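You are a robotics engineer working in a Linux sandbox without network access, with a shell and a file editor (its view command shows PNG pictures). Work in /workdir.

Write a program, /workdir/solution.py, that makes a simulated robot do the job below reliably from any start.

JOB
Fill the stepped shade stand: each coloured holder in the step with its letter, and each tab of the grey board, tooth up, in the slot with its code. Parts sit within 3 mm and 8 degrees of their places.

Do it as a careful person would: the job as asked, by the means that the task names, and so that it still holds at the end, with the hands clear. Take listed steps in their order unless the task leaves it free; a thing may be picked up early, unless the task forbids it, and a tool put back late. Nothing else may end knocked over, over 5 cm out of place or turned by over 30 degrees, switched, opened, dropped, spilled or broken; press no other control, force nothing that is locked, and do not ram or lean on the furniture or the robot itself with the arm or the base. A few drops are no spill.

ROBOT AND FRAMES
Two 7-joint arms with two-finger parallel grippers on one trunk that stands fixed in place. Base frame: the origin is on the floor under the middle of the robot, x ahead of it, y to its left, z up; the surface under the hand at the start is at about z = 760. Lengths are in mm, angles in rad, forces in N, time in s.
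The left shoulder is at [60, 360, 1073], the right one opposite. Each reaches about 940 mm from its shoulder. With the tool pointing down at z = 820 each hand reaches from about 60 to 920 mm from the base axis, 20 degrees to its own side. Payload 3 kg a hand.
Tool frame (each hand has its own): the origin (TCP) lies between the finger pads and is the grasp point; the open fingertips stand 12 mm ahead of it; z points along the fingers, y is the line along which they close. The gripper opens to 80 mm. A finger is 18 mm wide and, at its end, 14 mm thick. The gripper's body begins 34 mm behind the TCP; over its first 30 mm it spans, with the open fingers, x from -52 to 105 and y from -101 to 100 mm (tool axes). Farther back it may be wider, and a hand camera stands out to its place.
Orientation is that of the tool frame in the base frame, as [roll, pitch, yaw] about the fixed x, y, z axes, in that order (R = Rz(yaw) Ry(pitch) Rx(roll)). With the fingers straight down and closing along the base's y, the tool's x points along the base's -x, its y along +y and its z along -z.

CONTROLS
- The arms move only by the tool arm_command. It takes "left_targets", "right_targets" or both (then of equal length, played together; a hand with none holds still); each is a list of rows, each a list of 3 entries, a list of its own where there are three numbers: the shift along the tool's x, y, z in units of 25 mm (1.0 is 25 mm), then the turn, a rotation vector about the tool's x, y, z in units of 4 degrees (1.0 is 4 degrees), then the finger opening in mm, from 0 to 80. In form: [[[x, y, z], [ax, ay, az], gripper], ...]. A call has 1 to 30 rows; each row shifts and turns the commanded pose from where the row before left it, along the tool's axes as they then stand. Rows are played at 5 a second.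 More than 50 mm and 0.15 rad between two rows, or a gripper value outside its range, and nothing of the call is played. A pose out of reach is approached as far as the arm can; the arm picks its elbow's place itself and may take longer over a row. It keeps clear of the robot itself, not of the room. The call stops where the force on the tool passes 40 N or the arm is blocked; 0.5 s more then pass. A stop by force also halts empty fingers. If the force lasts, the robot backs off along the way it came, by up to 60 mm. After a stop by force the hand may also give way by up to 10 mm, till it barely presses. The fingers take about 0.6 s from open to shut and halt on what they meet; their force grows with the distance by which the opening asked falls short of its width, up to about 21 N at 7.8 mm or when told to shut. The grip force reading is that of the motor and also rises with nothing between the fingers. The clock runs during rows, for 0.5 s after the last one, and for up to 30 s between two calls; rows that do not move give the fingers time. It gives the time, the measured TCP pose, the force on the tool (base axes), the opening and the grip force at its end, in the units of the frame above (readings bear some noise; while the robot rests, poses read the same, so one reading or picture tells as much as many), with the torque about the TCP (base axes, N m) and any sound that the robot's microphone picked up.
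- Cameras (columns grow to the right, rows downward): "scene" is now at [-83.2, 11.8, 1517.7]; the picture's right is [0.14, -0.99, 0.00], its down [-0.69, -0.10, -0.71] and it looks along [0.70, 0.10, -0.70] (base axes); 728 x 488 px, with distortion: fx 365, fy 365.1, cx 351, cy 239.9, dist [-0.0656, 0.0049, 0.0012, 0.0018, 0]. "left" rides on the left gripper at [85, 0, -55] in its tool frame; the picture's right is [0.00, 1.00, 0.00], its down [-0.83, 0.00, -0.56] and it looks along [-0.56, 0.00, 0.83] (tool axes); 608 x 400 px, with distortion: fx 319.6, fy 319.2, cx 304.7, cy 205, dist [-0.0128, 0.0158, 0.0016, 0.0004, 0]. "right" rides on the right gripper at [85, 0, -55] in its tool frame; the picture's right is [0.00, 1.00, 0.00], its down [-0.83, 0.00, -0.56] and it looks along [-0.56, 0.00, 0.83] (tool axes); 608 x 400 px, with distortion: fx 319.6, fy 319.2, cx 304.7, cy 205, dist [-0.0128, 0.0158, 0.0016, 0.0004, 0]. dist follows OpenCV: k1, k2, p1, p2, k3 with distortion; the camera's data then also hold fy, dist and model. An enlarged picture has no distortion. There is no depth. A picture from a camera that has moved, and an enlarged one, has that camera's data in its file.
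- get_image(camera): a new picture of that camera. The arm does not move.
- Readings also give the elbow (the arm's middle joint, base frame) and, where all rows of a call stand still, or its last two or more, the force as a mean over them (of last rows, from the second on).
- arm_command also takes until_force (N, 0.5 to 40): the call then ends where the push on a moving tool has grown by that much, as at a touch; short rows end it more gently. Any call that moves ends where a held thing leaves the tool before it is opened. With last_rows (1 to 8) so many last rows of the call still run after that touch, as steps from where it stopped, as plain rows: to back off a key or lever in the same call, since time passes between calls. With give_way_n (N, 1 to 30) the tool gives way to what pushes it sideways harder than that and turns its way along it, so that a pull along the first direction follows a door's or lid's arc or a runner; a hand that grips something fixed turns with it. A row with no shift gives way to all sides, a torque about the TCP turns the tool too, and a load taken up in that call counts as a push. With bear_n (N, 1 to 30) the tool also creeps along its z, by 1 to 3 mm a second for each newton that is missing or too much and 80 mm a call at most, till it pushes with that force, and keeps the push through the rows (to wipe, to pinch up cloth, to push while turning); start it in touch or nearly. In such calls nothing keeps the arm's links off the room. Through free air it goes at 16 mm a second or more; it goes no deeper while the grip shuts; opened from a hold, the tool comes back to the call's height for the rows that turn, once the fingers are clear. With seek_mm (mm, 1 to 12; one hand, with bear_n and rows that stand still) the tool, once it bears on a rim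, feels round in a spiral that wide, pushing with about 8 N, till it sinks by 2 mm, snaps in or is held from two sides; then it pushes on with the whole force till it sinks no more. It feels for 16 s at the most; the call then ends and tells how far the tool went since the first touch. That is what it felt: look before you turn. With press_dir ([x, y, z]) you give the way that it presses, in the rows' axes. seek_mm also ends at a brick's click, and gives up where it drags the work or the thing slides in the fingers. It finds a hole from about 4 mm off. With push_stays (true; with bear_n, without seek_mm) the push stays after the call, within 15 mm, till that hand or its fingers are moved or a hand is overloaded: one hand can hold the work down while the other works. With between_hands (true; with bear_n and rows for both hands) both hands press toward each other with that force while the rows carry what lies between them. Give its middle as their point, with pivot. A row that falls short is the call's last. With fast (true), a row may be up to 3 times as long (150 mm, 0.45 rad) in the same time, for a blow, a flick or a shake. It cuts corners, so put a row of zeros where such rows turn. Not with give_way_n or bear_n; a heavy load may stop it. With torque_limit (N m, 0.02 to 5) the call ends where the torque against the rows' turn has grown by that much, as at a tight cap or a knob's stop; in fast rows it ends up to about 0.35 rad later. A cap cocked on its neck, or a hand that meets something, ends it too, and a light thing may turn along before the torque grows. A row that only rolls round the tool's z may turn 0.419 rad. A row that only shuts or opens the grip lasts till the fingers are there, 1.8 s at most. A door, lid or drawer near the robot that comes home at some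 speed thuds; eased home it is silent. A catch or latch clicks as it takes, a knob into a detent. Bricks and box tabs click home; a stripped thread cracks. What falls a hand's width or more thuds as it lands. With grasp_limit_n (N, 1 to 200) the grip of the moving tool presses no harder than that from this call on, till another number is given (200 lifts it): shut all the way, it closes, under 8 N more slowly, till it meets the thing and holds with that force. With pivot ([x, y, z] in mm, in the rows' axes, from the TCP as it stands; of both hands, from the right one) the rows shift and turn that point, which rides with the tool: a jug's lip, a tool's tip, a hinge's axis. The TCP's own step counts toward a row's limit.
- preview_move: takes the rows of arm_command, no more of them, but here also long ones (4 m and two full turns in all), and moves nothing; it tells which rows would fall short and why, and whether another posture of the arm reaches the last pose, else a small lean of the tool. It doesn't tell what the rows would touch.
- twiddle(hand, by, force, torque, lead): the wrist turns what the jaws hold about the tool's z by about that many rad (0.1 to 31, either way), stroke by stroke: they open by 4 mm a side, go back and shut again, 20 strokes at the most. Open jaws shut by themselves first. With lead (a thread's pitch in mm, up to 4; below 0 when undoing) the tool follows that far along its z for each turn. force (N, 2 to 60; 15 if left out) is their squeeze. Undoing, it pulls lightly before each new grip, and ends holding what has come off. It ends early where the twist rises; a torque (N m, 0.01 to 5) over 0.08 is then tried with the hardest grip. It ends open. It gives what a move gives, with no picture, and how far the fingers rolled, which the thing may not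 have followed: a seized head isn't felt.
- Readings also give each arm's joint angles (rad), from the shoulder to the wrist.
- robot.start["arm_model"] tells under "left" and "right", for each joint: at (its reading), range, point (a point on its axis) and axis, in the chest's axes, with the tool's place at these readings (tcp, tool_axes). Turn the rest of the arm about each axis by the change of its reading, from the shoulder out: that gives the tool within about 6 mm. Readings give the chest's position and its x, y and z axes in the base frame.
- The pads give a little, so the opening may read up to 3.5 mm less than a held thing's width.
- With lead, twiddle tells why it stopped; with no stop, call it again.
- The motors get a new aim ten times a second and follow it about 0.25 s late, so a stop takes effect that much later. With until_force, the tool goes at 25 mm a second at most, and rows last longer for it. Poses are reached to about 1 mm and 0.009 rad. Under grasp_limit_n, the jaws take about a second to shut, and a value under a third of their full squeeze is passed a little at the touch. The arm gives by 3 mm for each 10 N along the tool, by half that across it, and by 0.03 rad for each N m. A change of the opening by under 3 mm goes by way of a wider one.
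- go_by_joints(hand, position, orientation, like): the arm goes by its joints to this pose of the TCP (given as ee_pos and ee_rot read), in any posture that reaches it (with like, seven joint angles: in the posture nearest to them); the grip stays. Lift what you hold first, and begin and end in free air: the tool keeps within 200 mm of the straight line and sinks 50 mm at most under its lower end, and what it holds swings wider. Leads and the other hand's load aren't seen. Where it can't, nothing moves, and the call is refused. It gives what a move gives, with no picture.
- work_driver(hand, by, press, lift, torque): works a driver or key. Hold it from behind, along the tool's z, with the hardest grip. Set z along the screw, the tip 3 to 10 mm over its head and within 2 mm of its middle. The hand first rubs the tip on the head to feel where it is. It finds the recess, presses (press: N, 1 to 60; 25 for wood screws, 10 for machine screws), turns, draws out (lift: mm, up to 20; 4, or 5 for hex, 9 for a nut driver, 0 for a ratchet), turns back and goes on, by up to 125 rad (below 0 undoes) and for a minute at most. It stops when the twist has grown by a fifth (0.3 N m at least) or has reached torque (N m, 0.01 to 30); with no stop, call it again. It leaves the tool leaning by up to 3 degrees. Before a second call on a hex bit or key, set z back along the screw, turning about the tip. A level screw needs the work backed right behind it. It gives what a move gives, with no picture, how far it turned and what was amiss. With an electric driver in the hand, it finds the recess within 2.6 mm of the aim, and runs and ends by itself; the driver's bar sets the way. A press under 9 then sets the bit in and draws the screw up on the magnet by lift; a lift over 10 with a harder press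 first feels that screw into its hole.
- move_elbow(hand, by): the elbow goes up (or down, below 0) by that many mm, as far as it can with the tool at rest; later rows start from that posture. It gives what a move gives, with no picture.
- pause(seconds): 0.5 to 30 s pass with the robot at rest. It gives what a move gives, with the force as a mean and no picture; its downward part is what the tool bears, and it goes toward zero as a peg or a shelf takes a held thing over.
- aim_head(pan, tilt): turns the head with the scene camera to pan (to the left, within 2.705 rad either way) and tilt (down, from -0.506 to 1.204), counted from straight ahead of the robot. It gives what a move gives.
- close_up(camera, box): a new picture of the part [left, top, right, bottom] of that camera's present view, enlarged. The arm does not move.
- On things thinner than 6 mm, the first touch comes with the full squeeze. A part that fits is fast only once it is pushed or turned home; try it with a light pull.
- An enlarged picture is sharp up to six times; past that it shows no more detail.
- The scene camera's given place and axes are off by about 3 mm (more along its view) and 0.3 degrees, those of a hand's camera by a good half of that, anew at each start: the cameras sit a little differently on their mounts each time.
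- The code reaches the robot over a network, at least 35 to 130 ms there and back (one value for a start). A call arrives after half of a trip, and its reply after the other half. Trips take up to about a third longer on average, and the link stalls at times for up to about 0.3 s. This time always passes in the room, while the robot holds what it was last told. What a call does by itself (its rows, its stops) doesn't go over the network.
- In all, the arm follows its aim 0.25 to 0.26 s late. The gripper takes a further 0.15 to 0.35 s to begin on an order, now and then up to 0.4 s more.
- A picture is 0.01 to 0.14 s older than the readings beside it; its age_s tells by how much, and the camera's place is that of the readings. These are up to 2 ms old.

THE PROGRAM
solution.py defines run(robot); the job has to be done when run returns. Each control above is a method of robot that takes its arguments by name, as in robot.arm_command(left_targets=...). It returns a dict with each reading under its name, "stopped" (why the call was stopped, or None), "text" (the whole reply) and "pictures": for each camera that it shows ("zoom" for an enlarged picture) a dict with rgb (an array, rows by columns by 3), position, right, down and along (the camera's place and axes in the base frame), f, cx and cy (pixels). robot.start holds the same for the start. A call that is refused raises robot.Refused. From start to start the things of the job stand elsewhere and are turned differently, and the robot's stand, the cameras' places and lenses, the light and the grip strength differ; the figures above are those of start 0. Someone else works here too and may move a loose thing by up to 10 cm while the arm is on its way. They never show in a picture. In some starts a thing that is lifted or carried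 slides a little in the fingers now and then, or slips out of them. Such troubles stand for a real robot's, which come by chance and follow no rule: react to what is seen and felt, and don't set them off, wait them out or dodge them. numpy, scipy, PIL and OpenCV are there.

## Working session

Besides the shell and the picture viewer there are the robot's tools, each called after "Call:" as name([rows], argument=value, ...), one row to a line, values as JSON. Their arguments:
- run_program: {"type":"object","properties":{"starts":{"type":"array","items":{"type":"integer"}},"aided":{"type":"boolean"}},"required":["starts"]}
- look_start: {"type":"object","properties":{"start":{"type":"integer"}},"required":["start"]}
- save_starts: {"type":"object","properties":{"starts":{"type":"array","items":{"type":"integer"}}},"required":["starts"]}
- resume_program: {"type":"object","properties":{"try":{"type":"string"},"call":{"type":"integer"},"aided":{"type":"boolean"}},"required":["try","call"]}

Start 0 reads:
t: 0.0
left_ee_pos: [577.7, 392.3, 1048.3]
left_ee_rot: [-3.142, 0.0, 3.142]
left_force: [-0.3, 0.0, -0.5]
left_moment: [-0.01, -0.01, 0.0]
left_gripper_width: 79.7
left_grip_force: 0.2
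left_joint angles: [-0.061, -0.061, -0.002, 2.203, 0.0, 1.0, -0.063]
left_elbow: [121.4, 365.2, 1391.9]
right_ee_pos: [656.3, -21.5, 1095.9]
right_ee_rot: [3.141, 0.0, 3.142]
right_force: [-0.2, 0.2, -0.4]
right_moment: [0.01, 0.0, -0.01]
right_gripper_width: 80.0
right_grip_force: 0.0
right_joint angles: [0.468, 0.426, 0.061, 1.417, -0.026, 1.299, 0.531]
right_elbow: [240.0, -263.6, 1327.7]
chest position: [-0.1, 0.1, 1072.9]
chest axes: [[1.0, 0.0, 0.0], [0.0, 1.0, 0.0], [0.0, 0.0, 1.0]]
head pan, tilt: [0.145, 0.778]
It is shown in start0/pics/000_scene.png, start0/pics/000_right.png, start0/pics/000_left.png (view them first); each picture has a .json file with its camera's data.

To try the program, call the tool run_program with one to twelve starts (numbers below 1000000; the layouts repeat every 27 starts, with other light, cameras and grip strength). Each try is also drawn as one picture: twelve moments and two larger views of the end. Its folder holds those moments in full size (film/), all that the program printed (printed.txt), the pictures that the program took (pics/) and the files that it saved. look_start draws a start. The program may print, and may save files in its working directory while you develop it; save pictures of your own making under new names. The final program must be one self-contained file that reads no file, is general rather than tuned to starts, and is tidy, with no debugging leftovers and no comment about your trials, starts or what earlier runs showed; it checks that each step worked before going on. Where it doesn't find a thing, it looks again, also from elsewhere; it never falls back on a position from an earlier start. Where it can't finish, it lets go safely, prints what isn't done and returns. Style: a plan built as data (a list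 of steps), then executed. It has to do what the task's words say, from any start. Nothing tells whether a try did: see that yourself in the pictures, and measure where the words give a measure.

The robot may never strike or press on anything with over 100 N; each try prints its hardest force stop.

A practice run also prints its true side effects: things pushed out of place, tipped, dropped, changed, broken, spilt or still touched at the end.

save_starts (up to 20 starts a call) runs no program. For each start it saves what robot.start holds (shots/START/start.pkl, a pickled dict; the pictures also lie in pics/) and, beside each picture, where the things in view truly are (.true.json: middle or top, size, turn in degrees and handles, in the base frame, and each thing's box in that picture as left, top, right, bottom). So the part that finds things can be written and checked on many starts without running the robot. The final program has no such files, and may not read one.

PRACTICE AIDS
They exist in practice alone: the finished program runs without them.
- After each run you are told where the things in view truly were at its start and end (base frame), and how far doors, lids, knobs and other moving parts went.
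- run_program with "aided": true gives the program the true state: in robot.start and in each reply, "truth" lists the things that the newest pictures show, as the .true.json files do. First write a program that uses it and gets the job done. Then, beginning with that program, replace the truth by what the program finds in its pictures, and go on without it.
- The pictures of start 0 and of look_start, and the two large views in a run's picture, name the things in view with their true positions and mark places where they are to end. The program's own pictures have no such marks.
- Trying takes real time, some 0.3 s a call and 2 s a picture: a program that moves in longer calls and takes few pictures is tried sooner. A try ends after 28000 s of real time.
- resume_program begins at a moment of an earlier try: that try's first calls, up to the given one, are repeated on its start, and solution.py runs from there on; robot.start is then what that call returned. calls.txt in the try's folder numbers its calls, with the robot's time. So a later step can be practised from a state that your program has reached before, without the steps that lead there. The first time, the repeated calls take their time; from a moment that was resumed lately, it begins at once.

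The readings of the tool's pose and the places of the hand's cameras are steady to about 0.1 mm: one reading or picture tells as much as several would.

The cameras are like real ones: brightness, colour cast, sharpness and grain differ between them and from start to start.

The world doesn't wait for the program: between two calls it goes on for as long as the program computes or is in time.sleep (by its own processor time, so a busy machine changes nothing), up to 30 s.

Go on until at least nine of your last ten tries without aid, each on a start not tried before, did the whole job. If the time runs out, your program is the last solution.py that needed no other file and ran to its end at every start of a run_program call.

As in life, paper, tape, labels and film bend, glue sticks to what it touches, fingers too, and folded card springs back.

```bash
cd /workdir; ls -laR . | head -50; cat start0/pics/*.json; nproc; python3 -c "import cv2, scipy, numpy; print(cv2.__version__, scipy.__version__, numpy.__version__)"; pip list 2>/dev/null
```

```text
.:
total 16
drwxr-xr-x  4 agent agent 4096 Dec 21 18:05 .
drwxr-xr-x 22 root  root  4096 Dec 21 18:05 ..
drwxr-xr-x  2 agent agent 4096 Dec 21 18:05 pics
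drwxr-xr-x  3 agent agent 4096 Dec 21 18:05 start0

./pics:
total 8
drwxr-xr-x 2 agent agent 4096 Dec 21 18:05 .
drwxr-xr-x 4 agent agent 4096 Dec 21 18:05 ..

./start0:
total 12
drwxr-xr-x 3 agent agent 4096 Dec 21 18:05 .
drwxr-xr-x 4 agent agent 4096 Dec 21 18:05 ..
drwxr-xr-x 2 agent agent 4096 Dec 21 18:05 pics

./start0/pics:
total 1076
drwxr-xr-x 2 agent agent   4096 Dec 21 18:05 .
drwxr-xr-x 3 agent agent   4096 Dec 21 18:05 ..
-rw-r--r-- 1 agent agent    273 Jan  1  1970 000_left.json
-rw-r--r-- 1 agent agent 319061 Jan  1  1970 000_left.png
-rw-r--r-- 1 agent agent    273 Jan  1  1970 000_right.json
-rw-r--r-- 1 agent agent 335280 Jan  1  1970 000_right.png
-rw-r--r-- 1 agent agent    272 Jan  1  1970 000_scene.json
-rw-r--r-- 1 agent agent 422886 Jan  1  1970 000_scene.png
{"position": [493.0, 393.0, 1104.3], "right": [0.0012, 1.0, -0.0006], "down": [0.8275, -0.0006, 0.5614], "along": [0.5614, -0.0012, -0.8275], "f": 319.6, "cx": 304.7, "cy": 205.0, "fy": 319.2, "dist": [-0.0128, 0.0158, 0.0016, 0.0004, 0], "model": "radial", "age_s": 0.026}{"position": [570.7, -22.3, 1149.8], "right": [0.0013, 1.0, -0.0006], "down": [0.8273, -0.0007, 0.5617], "along": [0.5617, -0.0012, -0.8273], "f": 319.6, "cx": 304.7, "cy": 205.0, "fy": 319.2, "dist": [-0.0128, 0.0158, 0.0016, 0.0004, 0], "model": "radial", "age_s": 0.045}{"position": [-83.2, 11.8, 1517.7], "right": [0.1444, -0.9895, 0.0], "down": [-0.6943, -0.1014, -0.7125], "along": [0.705, 0.1029, -0.7017], "f": 365.0, "cx": 351.0, "cy": 239.9, "fy": 365.1, "dist": [-0.0656, 0.0049, 0.0012, 0.0018, 0], "model": "radial", "age_s": 0.027}2
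4.12.0 1.16.1 2.3.5
```

View /workdir/start0/pics/000_scene.png

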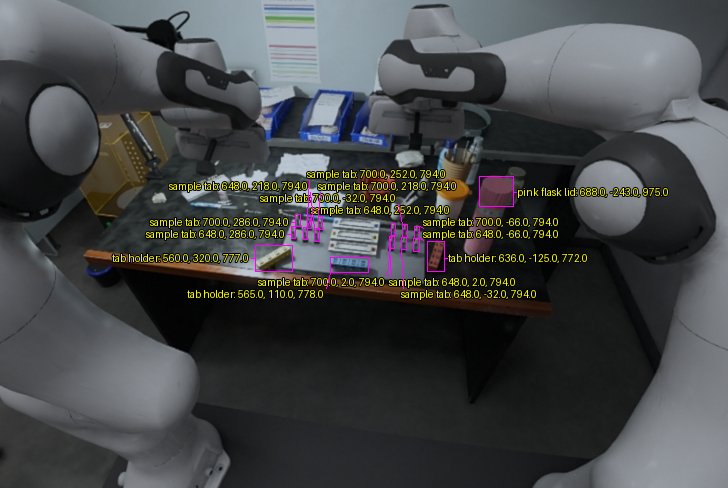

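View /workdir/start0/pics/000_right.png

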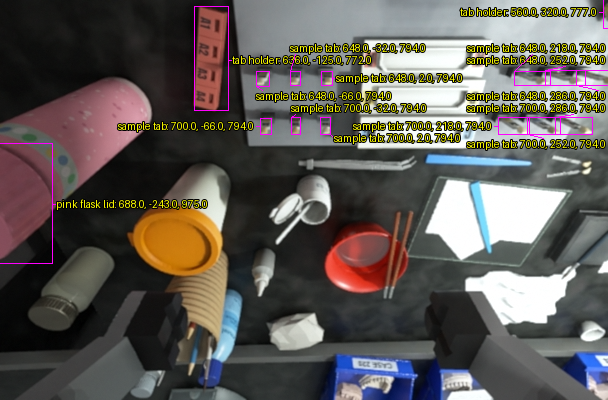

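View /workdir/start0/pics/000_left.png

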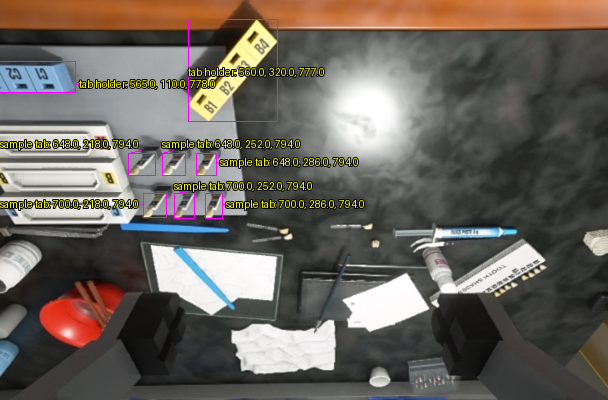

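Call:
save_starts(starts=[0,1,2,3,4,5,6,7,8,9,10,11,12,13,14,15,16,17,18,19])

```text
shots/0: start.pkl, pics/000_scene.true.json, pics/000_right.true.json, pics/000_left.true.json
shots/1: start.pkl, pics/000_scene.true.json, pics/000_right.true.json, pics/000_left.true.json
shots/2: start.pkl, pics/000_scene.true.json, pics/000_right.true.json, pics/000_left.true.json
shots/3: start.pkl, pics/000_scene.true.json, pics/000_right.true.json, pics/000_left.true.json
shots/4: start.pkl, pics/000_scene.true.json, pics/000_right.true.json, pics/000_left.true.json
shots/5: start.pkl, pics/000_scene.true.json, pics/000_right.true.json, pics/000_left.true.json
shots/6: start.pkl, pics/000_scene.true.json, pics/000_right.true.json, pics/000_left.true.json
shots/7: start.pkl, pics/000_scene.true.json, pics/000_right.true.json, pics/000_left.true.json
shots/8: start.pkl, pics/000_scene.true.json, pics/000_right.true.json, pics/000_left.true.json
shots/9: start.pkl, pics/000_scene.true.json, pics/000_right.true.json, pics/000_left.true.json
shots/10: start.pkl, pics/000_scene.true.json, pics/000_right.true.json, pics/000_left.true.json
shots/11: start.pkl, pics/000_scene.true.json, pics/000_right.true.json, pics/000_left.true.json
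shots/12: start.pkl, pics/000_scene.true.json, pics/000_right.true.json, pics/000_left.true.json
shots/13: start.pkl, pics/000_scene.true.json, pics/000_right.true.json, pics/000_left.true.json
shots/14: start.pkl, pics/000_scene.true.json, pics/000_right.true.json, pics/000_left.true.json
shots/15: start.pkl, pics/000_scene.true.json, pics/000_right.true.json, pics/000_left.true.json
shots/16: start.pkl, pics/000_scene.true.json, pics/000_right.true.json, pics/000_left.true.json
shots/17: start.pkl, pics/000_scene.true.json, pics/000_right.true.json, pics/000_left.true.json
shots/18: start.pkl, pics/000_scene.true.json, pics/000_right.true.json, pics/000_left.true.json
shots/19: start.pkl, pics/000_scene.true.json, pics/000_right.true.json, pics/000_left.true.json
```

Call:
look_start(start=1)

```text
t: 0.0
left_ee_pos: [585.7, 217.4, 1042.1]
left_ee_rot: [-3.141, 0.0, -3.141]
left_force: [0.0, -0.6, 0.8]
left_moment: [0.03, 0.01, 0.02]
left_gripper_width: 80.0
left_grip_force: 0.1
left_joint angles: [0.157, 0.021, 0.108, 2.121, -0.003, 1.0, 0.267]
left_elbow: [146.9, 336.2, 1386.5]
right_ee_pos: [627.8, -233.0, 1119.4]
right_ee_rot: [3.141, 0.0, -3.141]
right_force: [0.3, 0.2, -0.1]
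right_moment: [-0.01, 0.0, 0.0]
right_gripper_width: 80.1
right_grip_force: 0.0
right_joint angles: [0.138, 0.073, 0.084, 1.854, -0.007, 1.216, 0.225]
right_elbow: [163.0, -337.1, 1382.7]
chest position: [0.1, 0.1, 1073.0]
chest axes: [[1.0, -0.0002, 0.0], [0.0002, 1.0, 0.0], [0.0, 0.0, 1.0]]
head pan, tilt: [-0.105, 0.813]
pictures: runs/002_start1/pics/000_scene.png, runs/002_start1/pics/000_right.png, runs/002_start1/pics/000_left.png
```

```bash
cd /workdir; ls shots/0 shots/0/pics; cat shots/0/pics/000_scene.true.json; echo; python3 -c "
import pickle
s=pickle.load(open('shots/0/start.pkl','rb'))
for k,v in s.items():
    if k=='pictures':
        for c,p in v.items(): print(c,{a:(b if a!='rgb' else b.shape) for a,b in p.items()})
    else: print(k,repr(v))
"
```

```text
shots/0:
pics
start.pkl

shots/0/pics:
000_left.json
000_left.png
000_left.true.json
000_right.json
000_right.png
000_right.true.json
000_scene.json
000_scene.png
000_scene.true.json
{"time_s": 0.0, "things": [{"name": "sample tab", "centre": [648.0, 252.0, 794.0], "size": [10.0, 7.0, 57.0], "yaw": -90.0, "tilt": 0, "foot_top_z": [766.0, 823.0], "box": [303, 227, 307, 239]}, {"name": "sample tab", "centre": [700.0, 286.0, 794.0], "size": [10.0, 7.0, 57.0], "yaw": -90.0, "tilt": 0, "foot_top_z": [766.0, 823.0], "box": [295, 214, 300, 226]}, {"name": "sample tab", "centre": [648.0, 2.0, 794.0], "size": [10.0, 7.0, 57.0], "yaw": -90.0, "tilt": 0, "foot_top_z": [766.0, 823.0], "box": [389, 236, 394, 248]}, {"name": "sample tab", "centre": [700.0, -32.0, 794.0], "size": [10.0, 7.0, 57.0], "yaw": -90.0, "tilt": 0, "foot_top_z": [766.0, 823.0], "box": [402, 224, 407, 237]}, {"name": "tab holder", "centre": [636.0, -125.0, 772.0], "size": [100.0, 24.0, 24.0], "yaw": -14.0, "tilt": 0, "foot_top_z": [760.0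, 784.0], "box": [427, 241, 444, 271]}, {"name": "sample tab", "centre": [648.0, -66.0, 794.0], "size": [10.0, 7.0, 57.0], "yaw": -90.0, "tilt": 0, "foot_top_z": [766.0, 823.0], "box": [413, 238, 419, 251]}, {"name": "sample tab", "centre": [700.0, 218.0, 794.0], "size": [10.0, 7.0, 57.0], "yaw": -90.0, "tilt": 0, "foot_top_z": [766.0, 823.0], "box": [318, 216, 322, 229]}, {"name": "sample tab", "centre": [700.0, -66.0, 794.0], "size": [10.0, 7.0, 57.0], "yaw": -90.0, "tilt": 0, "foot_top_z": [766.0, 823.0], "box": [414, 226, 419, 238]}, {"name": "sample tab", "centre": [648.0, 286.0, 794.0], "size": [10.0, 7.0, 57.0], "yaw": -90.0, "tilt": 0, "foot_top_z": [766.0, 823.0], "box": [291, 226, 295, 238]}, {"name": "tab holder", "centre": [560.0, 320.0, 777.0], "size": [100.0, 24.0, 24.0], "yaw": 135.0, "tilt": 8, "foot_top_z": [759.0, 795.0], "box": [255, 245, 292, 271]}, {"name": "sample tab", "centre": [700.0, 2.0, 794.0], "size": [10.0, 7.0, 57.0], "yaw": -90.0, "tilt": 0, "foot_top_z": [766.0, 823.0], "box": [391, 223, 395, 235]}, {"name": "sample tab", "centre": [648.0, -32.0, 794.0], "size": [10.0, 7.0, 57.0], "yaw": -90.0, "tilt": 0, "foot_top_z": [766.0, 823.0], "box": [401, 237, 406, 249]}, {"name": "sample tab", "centre": [648.0, 218.0, 794.0], "size": [10.0, 7.0, 57.0], "yaw": -90.0, "tilt": 0, "foot_top_z": [766.0, 823.0], "box": [314, 228, 319, 241]}, {"name": "sample tab", "centre": [700.0, 252.0, 794.0], "size": [10.0, 7.0, 57.0], "yaw": -90.0, "tilt": 0, "foot_top_z": [766.0, 823.0], "box": [307, 215, 311, 228]}, {"name": "tab holder", "centre": [565.0, 110.0, 778.0], "size": [100.0, 24.0, 24.0], "yaw": -90.0, "tilt": 0, "foot_top_z": [766.0, 790.0], "box": [330, 257, 368, 272]}, {"name": "pink flask lid", "centre": [688.0, -243.0, 975.0], "size": [73.0, 73.0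, 40.0], "yaw": -90.0, "tilt": 0, "foot_top_z": [955.0, 995.0], "box": [479, 176, 513, 206]}]}
stopped None
text 't: 0.0\nleft_ee_pos: [577.7, 392.3, 1048.3]\nleft_ee_rot: [-3.142, 0.0, 3.142]\nleft_force: [-0.3, 0.0, -0.5]\nleft_moment: [-0.01, -0.01, 0.0]\nleft_gripper_width: 79.7\nleft_grip_force: 0.2\nleft_joint angles: [-0.061, -0.061, -0.002, 2.203, 0.0, 1.0, -0.063]\nleft_elbow: [121.4, 365.2, 1391.9]\nright_ee_pos: [656.3, -21.5, 1095.9]\nright_ee_rot: [3.141, 0.0, 3.142]\nright_force: [-0.2, 0.2, -0.4]\nright_moment: [0.01, 0.0, -0.01]\nright_gripper_width: 80.0\nright_grip_force: 0.0\nright_joint angles: [0.468, 0.426, 0.061, 1.417, -0.026, 1.299, 0.531]\nright_elbow: [240.0, -263.6, 1327.7]\nchest position: [-0.1, 0.1, 1072.9]\nchest axes: [[1.0, 0.0, 0.0], [0.0, 1.0, 0.0], [0.0, 0.0, 1.0]]\nhead pan, tilt: [0.145, 0.778]'
t 0.0
left_ee_pos [577.7, 392.3, 1048.3]
left_ee_rot [-3.142, 0.0, 3.142]
left_force [-0.3, 0.0, -0.5]
left_moment [-0.01, -0.01, 0.0]
left_gripper_width 79.7
left_grip_force 0.2
left_joint angles [-0.061, -0.061, -0.002, 2.203, 0.0, 1.0, -0.063]
left_elbow [121.4, 365.2, 1391.9]
right_ee_pos [656.3, -21.5, 1095.9]
right_ee_rot [3.141, 0.0, 3.142]
right_force [-0.2, 0.2, -0.4]
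right_moment [0.01, 0.0, -0.01]
right_gripper_width 80.0
right_grip_force 0.0
right_joint angles [0.468, 0.426, 0.061, 1.417, -0.026, 1.299, 0.531]
right_elbow [240.0, -263.6, 1327.7]
chest position [-0.1, 0.1, 1072.9]
chest axes [[1.0, 0.0, 0.0], [0.0, 1.0, 0.0], [0.0, 0.0, 1.0]]
head pan, tilt [0.145, 0.778]
scene {'position': array([ -83.2,   11.8, 1517.7]), 'right': array([ 0.1444, -0.9895,  0.    ]), 'down': array([-0.6943, -0.1014, -0.7125]), 'along': array([ 0.705 ,  0.1029, -0.7017]), 'f': 365.0, 'cx': 351.0, 'cy': 239.9, 'fy': 365.1, 'dist': array([-0.0656,  0.0049,  0.0012,  0.0018,  0.    ]), 'model': 'radial', 'age_s': 0.027, 'rgb': (488, 728, 3)}
right {'position': array([ 570.7,  -22.3, 1149.8]), 'right': array([ 1.3e-03,  1.0e+00, -6.0e-04]), 'down': array([ 8.273e-01, -7.000e-04,  5.617e-01]), 'along': array([ 0.5617, -0.0012, -0.8273]), 'f': 319.6, 'cx': 304.7, 'cy': 205.0, 'fy': 319.2, 'dist': array([-0.0128,  0.0158,  0.0016,  0.0004,  0.    ]), 'model': 'radial', 'age_s': 0.045, 'rgb': (400, 608, 3)}
left {'position': array([ 493. ,  393. , 1104.3]), 'right': array([ 1.2e-03,  1.0e+00, -6.0e-04]), 'down': array([ 8.275e-01, -6.000e-04,  5.614e-01]), 'along': array([ 0.5614, -0.0012, -0.8275]), 'f': 319.6, 'cx': 304.7, 'cy': 205.0, 'fy': 319.2, 'dist': array([-0.0128,  0.0158,  0.0016,  0.0004,  0.    ]), 'model': 'radial', 'age_s': 0.026, 'rgb': (400, 608, 3)}
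arm_model {'left': {'at': [-0.06074, -0.06056, -0.0014, 2.20261, -0.00017, 0.99972, -0.06213], 'range': [[-2.86234, 2.86234], [-1.72788, 1.72788], [-2.86234, 2.86234], [0.10472, 3.03687], [-2.86234, 2.86234], [-0.57596, 3.12414], [-3.64774, 2.07694]], 'point': [[60.0, 360.0, 0.0], [60.0, 360.0, 0.0], [40.9, 358.8, 315.4], [123.1, 364.0, 320.4], [490.0, 386.8, 182.2], [490.0, 386.8, 182.2], [577.8, 392.3, 75.2]], 'axis': [[0.0, 0.0, -1.0], [-0.0608, 0.9982, 0.0], [0.0605, 0.0037, -0.9982], [-0.0622, 0.9981, -0.0001], [-0.8397, -0.0522, 0.5406], [-0.0621, 0.9981, 0.0], [0.0, 0.0, 1.0]], 'slides': [False, False, False, False, False, False, False], 'tcp': [577.8, 392.3, -24.8], 'tool_axes': [[-1.0, 0.0, 0.0], [0.0, 1.0, 0.0], [0.0, 0.0, -1.0]]}, 'right': {'at': [0.4674, 0.42603, 0.06161, 1.41756, -0.02653, 1.29852, 0.53075], 'range': [[-2.86234, 2.86234], [-1.72788, 1.72788], [-2.86234, 2.86234], [0.10472, 3.03687], [-2.86234, 2.86234], [-0.57596, 3.12414], [-3.64774, 2.07694]], 'point': [[60.0, -360.0, 0.0], [60.0, -360.0, 0.0], [176.6, -301.2, 287.8], [241.2, -262.8, 253.7], [580.4, -66.3, 230.0], [580.4, -66.3, 230.0], [656.4, -21.7, 123.0]], 'axis': [[0.0, 0.0, 1.0], [-0.4506, 0.8927, 0.0], [0.3689, 0.1862, 0.9106], [-0.4998, 0.8657, 0.0255], [0.8307, 0.4875, -0.2687], [-0.5061, 0.8624, 0.0], [0.0002, 0.0001, -1.0]], 'slides': [False, False, False, False, False, False, False], 'tcp': [656.4, -21.7, 23.0], 'tool_axes': [[-1.0, 0.0, -0.0002], [0.0, 1.0, 0.0001], [0.0002, 0.0001, -1.0]]}}
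```

View /workdir/runs/002_start1/pics/000_scene.png

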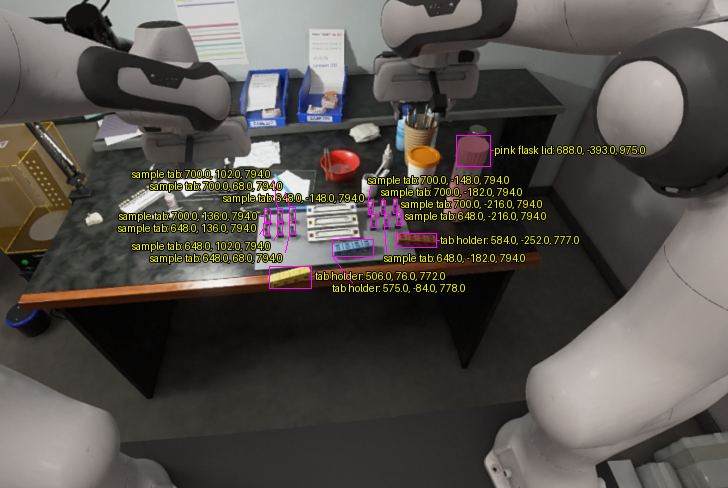

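View /workdir/runs/002_start1/pics/000_left.png

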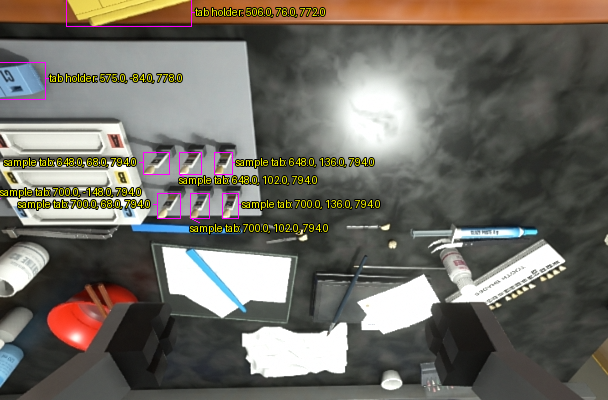

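Call:
save_starts(starts=[20,21,22,23,24,25,26,27,28,29,54,81])

```text
shots/20: start.pkl, pics/000_scene.true.json, pics/000_right.true.json, pics/000_left.true.json
shots/21: start.pkl, pics/000_scene.true.json, pics/000_right.true.json, pics/000_left.true.json
shots/22: start.pkl, pics/000_scene.true.json, pics/000_right.true.json, pics/000_left.true.json
shots/23: start.pkl, pics/000_scene.true.json, pics/000_right.true.json, pics/000_left.true.json
shots/24: start.pkl, pics/000_scene.true.json, pics/000_right.true.json, pics/000_left.true.json
shots/25: start.pkl, pics/000_scene.true.json, pics/000_right.true.json, pics/000_left.true.json
shots/26: start.pkl, pics/000_scene.true.json, pics/000_right.true.json, pics/000_left.true.json
shots/27: start.pkl, pics/000_scene.true.json, pics/000_right.true.json, pics/000_left.true.json
shots/28: start.pkl, pics/000_scene.true.json, pics/000_right.true.json, pics/000_left.true.json
shots/29: start.pkl, pics/000_scene.true.json, pics/000_right.true.json, pics/000_left.true.json
shots/54: start.pkl, pics/000_scene.true.json, pics/000_right.true.json, pics/000_left.true.json
shots/81: start.pkl, pics/000_scene.true.json, pics/000_right.true.json, pics/000_left.true.json
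```

```bash
cd /workdir; cat > tab.py <<'E'
import json,pickle,glob,numpy as np,os
for s in sorted(int(x) for x in os.listdir('shots')):
    T={}
    for c in ('scene','left','right'):
        for t in json.load(open(f'shots/{s}/pics/000_{c}.true.json'))['things']:
            T[(t['name'],tuple(t['centre']))]=t
    st=pickle.load(open(f'shots/{s}/start.pkl','rb'))
    tabs=np.array([t['centre'] for t in T.values() if t['name']=='sample tab'])
    print(s,'ntabs',len(tabs),tabs.min(0),tabs.max(0),set(t['yaw'] for t in T.values() if t['name']=='sample tab'),'L',st['left_ee_pos'],'R',st['right_ee_pos'], st['chest position'])
    for t in T.values():
        if t['name']!='sample tab': print('     ',t['name'],t['centre'],t['size'],t['yaw'],t['tilt'],t['foot_top_z'])
E
python3 tab.py
```

```text
0 ntabs 12 [648. -66. 794.] [700. 286. 794.] {-90.0} L [577.7, 392.3, 1048.3] R [656.3, -21.5, 1095.9] [-0.1, 0.1, 1072.9]
      tab holder [636.0, -125.0, 772.0] [100.0, 24.0, 24.0] -14.0 0 [760.0, 784.0]
      tab holder [560.0, 320.0, 777.0] [100.0, 24.0, 24.0] 135.0 8 [759.0, 795.0]
      tab holder [565.0, 110.0, 778.0] [100.0, 24.0, 24.0] -90.0 0 [766.0, 790.0]
      pink flask lid [688.0, -243.0, 975.0] [73.0, 73.0, 40.0] -90.0 0 [955.0, 995.0]
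1 ntabs 12 [ 648. -216.  794.] [700. 136. 794.] {-90.0} L [585.7, 217.4, 1042.1] R [627.8, -233.0, 1119.4] [0.1, 0.1, 1073.0]
      tab holder [584.0, -252.0, 777.0] [100.0, 24.0, 24.0] -96.0 7 [759.0, 795.0]
      tab holder [506.0, 76.0, 772.0] [100.0, 24.0, 24.0] -77.0 90 [760.0, 784.0]
      tab holder [575.0, -84.0, 778.0] [100.0, 24.0, 24.0] -84.0 0 [766.0, 790.0]
      pink flask lid [688.0, -393.0, 975.0] [73.0, 73.0, 40.0] -90.0 0 [955.0, 995.0]
2 ntabs 12 [ 698. -166.  794.] [750. 186. 794.] {-90.0} L [545.3, 306.4, 1044.4] R [546.1, -121.2, 1020.8] [-0.0, -0.0, 1073.0]
      tab holder [619.0, -159.0, 778.0] [100.0, 24.0, 24.0] -105.0 0 [766.0, 790.0]
      tab holder [645.0, 235.0, 776.0] [100.0, 24.0, 24.0] 74.0 5 [759.0, 793.0]
      tab holder [595.0, 44.0, 778.0] [100.0, 24.0, 24.0] -94.0 0 [766.0, 790.0]
      pink flask lid [738.0, -343.0, 975.0] [73.0, 73.0, 40.0] -90.0 0 [955.0, 995.0]
3 ntabs 12 [ 648. -166.  794.] [700. 186. 794.] {-90.0} L [468.7, 330.9, 1109.4] R [518.7, -132.1, 1053.6] [-0.1, 0.1, 1072.9]
      tab holder [569.0, -280.0, 772.0] [100.0, 24.0, 24.0] 38.0 0 [760.0, 784.0]
      tab holder [556.0, 240.0, 776.0] [100.0, 24.0, 24.0] -105.0 5 [760.0, 792.0]
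      tab holder [560.0, -114.0, 778.0] [100.0, 24.0, 24.0] -148.0 0 [766.0, 790.0]
      pink flask lid [688.0, -343.0, 975.0] [73.0, 73.0, 40.0] -90.0 0 [955.0, 995.0]
4 ntabs 12 [ 698. -216.  794.] [750. 136. 794.] {-90.0} L [548.4, 283.7, 1081.6] R [514.9, -158.1, 1032.8] [0.1, -0.1, 1072.9]
      tab holder [653.0, -294.0, 772.0] [100.0, 24.0, 24.0] -135.0 0 [760.0, 784.0]
      tab holder [630.0, 139.0, 778.0] [100.0, 24.0, 24.0] -138.0 0 [766.0, 790.0]
      tab holder [615.0, -40.0, 778.0] [100.0, 24.0, 24.0] -90.0 0 [766.0, 790.0]Traceback (most recent call last):
  File "/workdir/tab.py", line 11, in <module>
    if t['name']!='sample tab': print('     ',t['name'],t['centre'],t['size'],t['yaw'],t['tilt'],t['foot_top_z'])
                                                                    ~^^^^^^^^
KeyError: 'size'
```

```bash
cd /workdir; cat > tab.py <<'E'
import json,pickle,glob,numpy as np,os
for s in sorted(int(x) for x in os.listdir('shots')):
    T={}
    for c in ('scene','left','right'):
        for t in json.load(open(f'shots/{s}/pics/000_{c}.true.json'))['things']:
            T[(t['name'],str(t.get('centre')))]=t
    st=pickle.load(open(f'shots/{s}/start.pkl','rb'))
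    tabs=np.array([t['centre'] for t in T.values() if t['name']=='sample tab'])
    print(s,'ntabs',len(tabs),tabs.min(0),tabs.max(0),set(t['yaw'] for t in T.values() if t['name']=='sample tab'),'L',st['left_ee_pos'],'R',st['right_ee_pos'])
    for t in T.values():
        if t['name']!='sample tab':
            if 'size' in t: print('     ',t['name'],t['centre'],t['yaw'],t['tilt'],t['foot_top_z'])
            else: print('     ',t)
E
python3 tab.py
```

```text
0 ntabs 12 [648. -66. 794.] [700. 286. 794.] {-90.0} L [577.7, 392.3, 1048.3] R [656.3, -21.5, 1095.9]
      tab holder [636.0, -125.0, 772.0] -14.0 0 [760.0, 784.0]
      tab holder [560.0, 320.0, 777.0] 135.0 8 [759.0, 795.0]
      tab holder [565.0, 110.0, 778.0] -90.0 0 [766.0, 790.0]
      pink flask lid [688.0, -243.0, 975.0] -90.0 0 [955.0, 995.0]
1 ntabs 12 [ 648. -216.  794.] [700. 136. 794.] {-90.0} L [585.7, 217.4, 1042.1] R [627.8, -233.0, 1119.4]
      tab holder [584.0, -252.0, 777.0] -96.0 7 [759.0, 795.0]
      tab holder [506.0, 76.0, 772.0] -77.0 90 [760.0, 784.0]
      tab holder [575.0, -84.0, 778.0] -84.0 0 [766.0, 790.0]
      pink flask lid [688.0, -393.0, 975.0] -90.0 0 [955.0, 995.0]
2 ntabs 12 [ 698. -166.  794.] [750. 186. 794.] {-90.0} L [545.3, 306.4, 1044.4] R [546.1, -121.2, 1020.8]
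      tab holder [619.0, -159.0, 778.0] -105.0 0 [766.0, 790.0]
      tab holder [645.0, 235.0, 776.0] 74.0 5 [759.0, 793.0]
      tab holder [595.0, 44.0, 778.0] -94.0 0 [766.0, 790.0]
      pink flask lid [738.0, -343.0, 975.0] -90.0 0 [955.0, 995.0]
3 ntabs 12 [ 648. -166.  794.] [700. 186. 794.] {-90.0} L [468.7, 330.9, 1109.4] R [518.7, -132.1, 1053.6]
      tab holder [569.0, -280.0, 772.0] 38.0 0 [760.0, 784.0]
      tab holder [556.0, 240.0, 776.0] -105.0 5 [760.0, 792.0]
      tab holder [560.0, -114.0, 778.0] -148.0 0 [766.0, 790.0]
      pink flask lid [688.0, -343.0, 975.0] -90.0 0 [955.0, 995.0]
4 ntabs 12 [ 698. -216.  794.] [750. 136. 794.] {-90.0} L [548.4, 283.7, 1081.6] R [514.9, -158.1, 1032.8]
      tab holder [653.0, -294.0, 772.0] -135.0 0 [760.0, 784.0]
      tab holder [630.0, 139.0, 778.0] -138.0 0 [766.0, 790.0]
      tab holder [615.0, -40.0, 778.0] -90.0 0 [766.0, 790.0]
      {'name': 'lamp head', 'centre': [773.0, 390.0, 1257.0], 'handles': [[750.0, 382.0, 1287.0]], 'moves': 'turns', 'axis': [-0.97, 0.23, 0.0], 'pivot': [826.0, 448.0, 1273.0], 'now': -0.0, 'shut_open': [0.0, 35.0]}
5 ntabs 12 [748. -66. 794.] [800. 286. 794.] {-90.0} L [471.0, 298.5, 1034.1] R [680.1, -145.5, 1022.2]
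      tab holder [691.0, -62.0, 778.0] -72.0 0 [766.0, 790.0]
      tab holder [694.0, 332.0, 776.0] 110.0 6 [760.0, 793.0]
      tab holder [653.0, 65.0, 778.0] -139.0 0 [766.0, 790.0]
      pink flask lid [788.0, -243.0, 975.0] -90.0 0 [955.0, 995.0]
6 ntabs 12 [ 698. -166.  794.] [750. 186. 794.] {-90.0} L [576.6, 360.0, 1103.9] R [653.7, -113.8, 1101.7]
      tab holder [721.0, -238.0, 775.0] -113.0 4 [759.0, 791.0]
      tab holder [673.0, 296.0, 772.0] 23.0 0 [760.0, 784.0]
      tab holder [602.0, -19.0, 778.0] -179.0 0 [766.0, 790.0]
      {'name': 'lamp head', 'centre': [773.0, 440.0, 1257.0], 'handles': [[750.0, 432.0, 1287.0]], 'moves': 'turns', 'axis': [-0.97, 0.23, 0.0], 'pivot': [826.0, 499.0, 1273.0], 'now': -0.0, 'shut_open': [0.0, 35.0]}
7 ntabs 12 [ 748. -266.  794.] [800.  86. 794.] {-90.0} L [479.2, 190.8, 1113.1] R [541.6, -234.9, 1115.4]
      tab holder [779.0, -326.0, 772.0] 179.0 0 [760.0, 784.0]
      tab holder [661.0, 75.0, 778.0] 177.0 0 [766.0, 790.0]
      tab holder [741.0, 183.0, 772.0] 104.0 0 [760.0, 784.0]
      pink flask lid [788.0, -443.0, 975.0] -90.0 0 [955.0, 995.0]
8 ntabs 12 [ 648. -266.  794.] [700.  86. 794.] {-90.0} L [583.5, 237.0, 1038.5] R [482.2, -248.3, 1096.2]
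      tab holder [554.0, -160.0, 778.0] -80.0 0 [766.0, 790.0]
      tab holder [719.0, 218.0, 772.0] 92.0 0 [760.0, 784.0]
      tab holder [757.0, -15.0, 775.0] 88.0 1 [763.0, 788.0]
      {'name': 'lamp head', 'centre': [723.0, 340.0, 1257.0], 'handles': [[700.0, 332.0, 1287.0]], 'moves': 'turns', 'axis': [-0.97, 0.23, 0.0], 'pivot': [776.0, 399.0, 1273.0], 'now': -0.0, 'shut_open': [0.0, 35.0]}
9 ntabs 12 [ 648. -216.  794.] [700. 136. 794.] {-90.0} L [631.1, 255.2, 1084.3] R [602.5, -164.7, 1077.9]
      tab holder [603.0, -298.0, 772.0] 45.0 0 [760.0, 784.0]
      tab holder [594.0, 161.0, 778.0] -115.0 0 [766.0, 790.0]
      tab holder [756.0, -192.0, 773.0] -82.0 59 [757.0, 790.0]
      {'name': 'lamp head', 'centre': [723.0, 390.0, 1257.0], 'handles': [[700.0, 382.0, 1287.0]], 'moves': 'turns', 'axis': [-0.97, 0.23, 0.0], 'pivot': [776.0, 448.0, 1273.0], 'now': -0.0, 'shut_open': [0.0, 35.0]}
10 ntabs 12 [648. -66. 794.] [700. 286. 794.] {-90.0} L [469.0, 435.3, 1037.2] R [409.3, -32.8, 1095.3]
      tab holder [563.0, -111.0, 776.0] 72.0 6 [760.0, 793.0]
      tab holder [619.0, 397.0, 772.0] -19.0 0 [760.0, 784.0]
      tab holder [565.0, 110.0, 778.0] -90.0 0 [766.0, 790.0]
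      {'name': 'lamp head', 'centre': [723.0, 540.0, 1257.0], 'handles': [[700.0, 532.0, 1287.0]], 'moves': 'turns', 'axis': [-0.97, 0.23, 0.0], 'pivot': [776.0, 599.0, 1273.0], 'now': -0.0, 'shut_open': [0.0, 35.0]}
11 ntabs 12 [ 698. -116.  794.] [750. 236. 794.] {-90.0} L [529.4, 281.2, 1064.9] R [634.5, -106.5, 1103.4]
      tab holder [724.0, -213.0, 772.0] -8.0 0 [760.0, 784.0]
      tab holder [768.0, 311.0, 772.0] 159.0 0 [760.0, 784.0]
      tab holder [653.0, 279.0, 772.0] 4.0 0 [760.0, 784.0]
      pink flask lid [738.0, -293.0, 975.0] -90.0 0 [955.0, 995.0]
12 ntabs 12 [ 698. -216.  794.] [750. 136. 794.] {-90.0} L [606.8, 318.8, 1043.2] R [502.4, -201.6, 1045.2]
      tab holder [637.0, -352.0, 772.0] -173.0 0 [760.0, 784.0]
      tab holder [716.0, 240.0, 772.0] -156.0 0 [760.0, 784.0]
      tab holder [615.0, -40.0, 778.0] -90.0 0 [766.0, 790.0]
      {'name': 'lamp head', 'centre': [773.0, 390.0, 1257.0], 'handles': [[750.0, 382.0, 1287.0]], 'moves': 'turns', 'axis': [-0.97, 0.23, 0.0], 'pivot': [826.0, 448.0, 1273.0], 'now': -0.0, 'shut_open': [0.0, 35.0]}
13 ntabs 12 [ 698. -116.  794.] [750. 236. 794.] {-90.0} L [568.2, 352.7, 1065.5] R [563.8, -168.7, 1053.7]
      tab holder [642.0, -147.0, 778.0] 67.0 8 [759.0, 796.0]
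      tab holder [739.0, 322.0, 772.0] 172.0 0 [760.0, 784.0]
      tab holder [615.0, 60.0, 778.0] -90.0 0 [766.0, 790.0]
      pink flask lid [738.0, -293.0, 975.0] -90.0 0 [955.0, 995.0]
14 ntabs 12 [748. -66. 794.] [800. 286. 794.] {-90.0} L [582.4, 379.9, 1095.3] R [428.2, -561.8, 1023.9]
      tab holder [666.0, -121.0, 776.0] 69.0 5 [760.0, 792.0]
      tab holder [788.0, 419.0, 772.0] 24.0 0 [760.0, 784.0]
      tab holder [665.0, 110.0, 778.0] -90.0 0 [766.0, 790.0]
      {'name': 'lamp head', 'centre': [823.0, 540.0, 1257.0], 'handles': [[800.0, 532.0, 1287.0]], 'moves': 'turns', 'axis': [-0.97, 0.23, 0.0], 'pivot': [876.0, 598.0, 1273.0], 'now': -0.0, 'shut_open': [0.0, 35.0]}
15 ntabs 12 [ 748. -116.  794.] [800. 236. 794.] {-90.0} L [513.5, 310.5, 1092.9] R [622.0, -142.5, 1032.9]
      tab holder [636.0, 104.0, 777.0] -119.0 11 [759.0, 796.0]
      tab holder [712.0, 276.0, 777.0] -83.0 6 [759.0, 794.0]
      tab holder [812.0, 306.0, 772.0] 137.0 0 [760.0, 784.0]
      pink flask lid [788.0, -293.0, 975.0] -90.0 0 [955.0, 995.0]
16 ntabs 12 [748. -66. 794.] [800. 286. 794.] {-90.0} L [524.3, 350.8, 1054.0] R [577.9, -102.8, 1013.9]
      tab holder [673.0, -68.0, 778.0] 158.0 0 [766.0, 790.0]
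      tab holder [641.0, 279.0, 778.0] 79.0 0 [766.0, 790.0]
      tab holder [737.0, -157.0, 772.0] -8.0 0 [760.0, 784.0]
      pink flask lid [788.0, -243.0, 975.0] -90.0 0 [955.0, 995.0]
17 ntabs 12 [748. -66. 794.] [800. 286. 794.] {-90.0} L [478.8, 286.4, 1085.8] R [536.1, -39.5, 1053.1]
      tab holder [687.0, -40.0, 778.0] -109.0 0 [766.0, 790.0]
      tab holder [661.0, 313.0, 778.0] 104.0 0 [766.0, 790.0]
      tab holder [769.0, -151.0, 772.0] 10.0 0 [760.0, 784.0]
      pink flask lid [788.0, -243.0, 975.0] -90.0 0 [955.0, 995.0]
18 ntabs 12 [ 698. -116.  794.] [750. 236. 794.] {-90.0} L [586.9, 359.1, 1019.2] R [557.0, -123.7, 1013.0]
      tab holder [607.0, 70.0, 778.0] -45.0 0 [766.0, 790.0]
      tab holder [594.0, 254.0, 778.0] -116.0 0 [766.0, 790.0]
      tab holder [847.0, -322.0, 772.0] -56.0 0 [760.0, 784.0]
      pink flask lid [738.0, -293.0, 975.0] -90.0 0 [955.0, 995.0]
19 ntabs 12 [ 648. -216.  794.] [700. 136. 794.] {-90.0} L [626.4, 298.6, 1101.4] R [531.4, -231.6, 1079.9]
      tab holder [507.0, -221.0, 772.0] 99.0 90 [760.0, 784.0]
      tab holder [564.0, 130.0, 778.0] 165.0 0 [766.0, 790.0]
      tab holder [553.0, -65.0, 778.0] -153.0 0 [766.0, 790.0]
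      {'name': 'lamp head', 'centre': [723.0, 390.0, 1257.0], 'handles': [[700.0, 382.0, 1287.0]], 'moves': 'turns', 'axis': [-0.97, 0.23, 0.0], 'pivot': [776.0, 448.0, 1273.0], 'now': -0.0, 'shut_open': [0.0, 35.0]}
20 ntabs 12 [ 748. -266.  794.] [800.  86. 794.] {-90.0} L [511.7, 160.1, 1055.4] R [522.5, -278.6, 1071.7]
      tab holder [699.0, -243.0, 778.0] -98.0 0 [766.0, 790.0]
      tab holder [793.0, 181.0, 772.0] 133.0 0 [760.0, 784.0]
      tab holder [671.0, -71.0, 778.0] 103.0 0 [766.0, 790.0]
      pink flask lid [788.0, -443.0, 975.0] -90.0 0 [955.0, 995.0]
21 ntabs 12 [ 698. -116.  794.] [750. 236. 794.] {-90.0} L [458.1, 255.3, 1068.5] R [417.2, -580.5, 1032.8]
      tab holder [646.0, -264.0, 772.0] -126.0 0 [760.0, 784.0]
      tab holder [740.0, 357.0, 772.0] 147.0 0 [760.0, 784.0]
      tab holder [651.0, 239.0, 778.0] 103.0 0 [766.0, 790.0]
      {'name': 'lamp button', 'centre': [757.0, 450.0, 1302.0], 'handles': [[758.0, 447.0, 1303.0]], 'moves': 'slides', 'axis': [-0.36, 0.92, -0.13], 'now': -0.0, 'shut_open': [0.0, 3.0]}
22 ntabs 12 [ 698. -166.  794.] [750. 186. 794.] {-90.0} L [565.6, 263.6, 1074.2] R [535.7, -197.4, 1093.9]
      tab holder [582.0, -141.0, 777.0] -108.0 12 [759.0, 794.0]
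      tab holder [650.0, 224.0, 777.0] 106.0 6 [759.0, 795.0]
      tab holder [615.0, 10.0, 778.0] -90.0 0 [766.0, 790.0]
      pink flask lid [738.0, -343.0, 975.0] -90.0 0 [955.0, 995.0]
23 ntabs 12 [ 748. -116.  794.] [800. 236. 794.] {-90.0} L [489.7, 305.0, 1115.2] R [543.5, -143.9, 1069.6]
      tab holder [666.0, 219.0, 778.0] 132.0 0 [766.0, 790.0]
      tab holder [733.0, 323.0, 772.0] -2.0 0 [760.0, 784.0]
      tab holder [705.0, -194.0, 772.0] -154.0 0 [760.0, 784.0]
      pink flask lid [788.0, -293.0, 975.0] -90.0 0 [955.0, 995.0]
24 ntabs 12 [748. -66. 794.] [800. 286. 794.] {-90.0} L [465.0, 375.8, 1072.1] R [424.1, -568.9, 1049.8]
      tab holder [673.0, -120.0, 776.0] 120.0 5 [759.0, 792.0]
      tab holder [645.0, 291.0, 778.0] -121.0 0 [766.0, 790.0]
      tab holder [641.0, 116.0, 778.0] -56.0 0 [766.0, 790.0]
      {'name': 'lamp button', 'centre': [807.0, 500.0, 1302.0], 'handles': [[808.0, 497.0, 1303.0]], 'moves': 'slides', 'axis': [-0.36, 0.92, -0.13], 'now': -0.0, 'shut_open': [0.0, 3.0]}
25 ntabs 12 [ 648. -166.  794.] [700. 186. 794.] {-90.0} L [575.2, 344.7, 1092.2] R [506.4, -163.2, 1117.4]
      tab holder [580.0, -290.0, 772.0] -167.0 0 [760.0, 784.0]
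      tab holder [599.0, 145.0, 778.0] 116.0 0 [766.0, 790.0]
      tab holder [585.0, -3.0, 778.0] 95.0 0 [766.0, 790.0]
      pink flask lid [688.0, -343.0, 975.0] -90.0 0 [955.0, 995.0]
26 ntabs 12 [ 698. -166.  794.] [750. 186. 794.] {-90.0} L [604.6, 281.7, 1094.0] R [621.7, -135.5, 1075.6]
      tab holder [722.0, -253.0, 772.0] 163.0 0 [760.0, 784.0]
      tab holder [769.0, 308.0, 772.0] 94.0 0 [760.0, 784.0]
      tab holder [615.0, 10.0, 778.0] -90.0 0 [766.0, 790.0]
      pink flask lid [738.0, -343.0, 975.0] -90.0 0 [955.0, 995.0]
27 ntabs 12 [648. -66. 794.] [700. 286. 794.] {-90.0} L [493.8, 456.5, 1050.5] R [542.8, -110.2, 1074.3]
      tab holder [636.0, -125.0, 772.0] -14.0 0 [760.0, 784.0]
      tab holder [560.0, 320.0, 777.0] 135.0 8 [759.0, 795.0]
      tab holder [565.0, 110.0, 778.0] -90.0 0 [766.0, 790.0]
      pink flask lid [688.0, -243.0, 975.0] -90.0 0 [955.0, 995.0]
28 ntabs 12 [ 648. -216.  794.] [700. 136. 794.] {-90.0} L [517.3, 182.3, 1069.3] R [647.5, -223.8, 1108.9]
      tab holder [584.0, -252.0, 777.0] -96.0 7 [759.0, 795.0]
      tab holder [506.0, 77.0, 772.0] -77.0 90 [760.0, 784.0]
      tab holder [575.0, -84.0, 778.0] -84.0 0 [766.0, 790.0]
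      pink flask lid [688.0, -393.0, 975.0] -90.0 0 [955.0, 995.0]
29 ntabs 12 [ 698. -166.  794.] [750. 186. 794.] {-90.0} L [575.0, 277.5, 1098.3] R [602.8, -169.6, 1120.5]
      tab holder [619.0, -159.0, 778.0] -105.0 0 [766.0, 790.0]
      tab holder [645.0, 235.0, 776.0] 74.0 5 [759.0, 793.0]
      tab holder [595.0, 44.0, 778.0] -94.0 0 [766.0, 790.0]
      pink flask lid [738.0, -343.0, 975.0] -90.0 0 [955.0, 995.0]
54 ntabs 12 [648. -66. 794.] [700. 286. 794.] {-90.0} L [451.9, 327.1, 1062.9] R [535.1, -101.5, 1096.3]
      tab holder [636.0, -125.0, 772.0] -14.0 0 [760.0, 784.0]
      tab holder [560.0, 320.0, 777.0] 135.0 8 [759.0, 795.0]
      tab holder [565.0, 110.0, 778.0] -90.0 0 [766.0, 790.0]
      pink flask lid [688.0, -243.0, 975.0] -90.0 0 [955.0, 995.0]
81 ntabs 12 [648. -66. 794.] [700. 286. 794.] {-90.0} L [499.8, 387.6, 1079.9] R [604.3, -125.2, 1112.8]
      tab holder [636.0, -125.0, 772.0] -14.0 0 [760.0, 784.0]
      tab holder [560.0, 320.0, 777.0] 135.0 8 [759.0, 795.0]
      tab holder [565.0, 110.0, 778.0] -90.0 0 [766.0, 790.0]
      pink flask lid [688.0, -243.0, 975.0] -90.0 0 [955.0, 995.0]
```

```bash
cd /workdir; mkdir -p v; cat > mont.py <<'E'
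import pickle,json,numpy as np,cv2
def proj(p,P):
    P=np.atleast_2d(P)-p['position']
    x=P@p['right']/(P@p['along']);y=P@p['down']/(P@p['along'])
    k1,k2,p1,p2,k3=p.get('dist',[0]*5)
    r=x*x+y*y;g=1+k1*r+k2*r*r
    xd=x*g+2*p1*x*y+p2*(r+2*x*x);yd=y*g+p1*(r+2*y*y)+2*p2*x*y
    return np.c_[xd*p['f']+p['cx'],yd*p.get('fy',p['f'])+p['cy']]
ims=[]
for s in range(27):
    st=pickle.load(open(f'shots/{s}/start.pkl','rb'))
    p=st['pictures']['scene']
    T=json.load(open(f'shots/{s}/pics/000_scene.true.json'))['things']
    c=np.array([t['centre'] for t in T if t['name']=='sample tab']).mean(0)
    u,v=proj(p,c)[0].astype(int)
    im=p['rgb'][v-65:v+65,u-150:u+150]
    im=cv2.resize(im,None,fx=2.5,fy=2.5,interpolation=cv2.INTER_CUBIC)[:,:,::-1].copy()
    cv2.putText(im,str(s),(5,25),0,1,(0,255,255),2)
    ims.append(im)
ims+= [ims[0]*0]*5
for k in range(4):
    cv2.imwrite(f'v/m{k}.png',np.vstack([np.hstack(ims[k*8+i*2:k*8+i*2+2]) for i in range(4)]))
E
python3 mont.py
```

```text
(no output)
```

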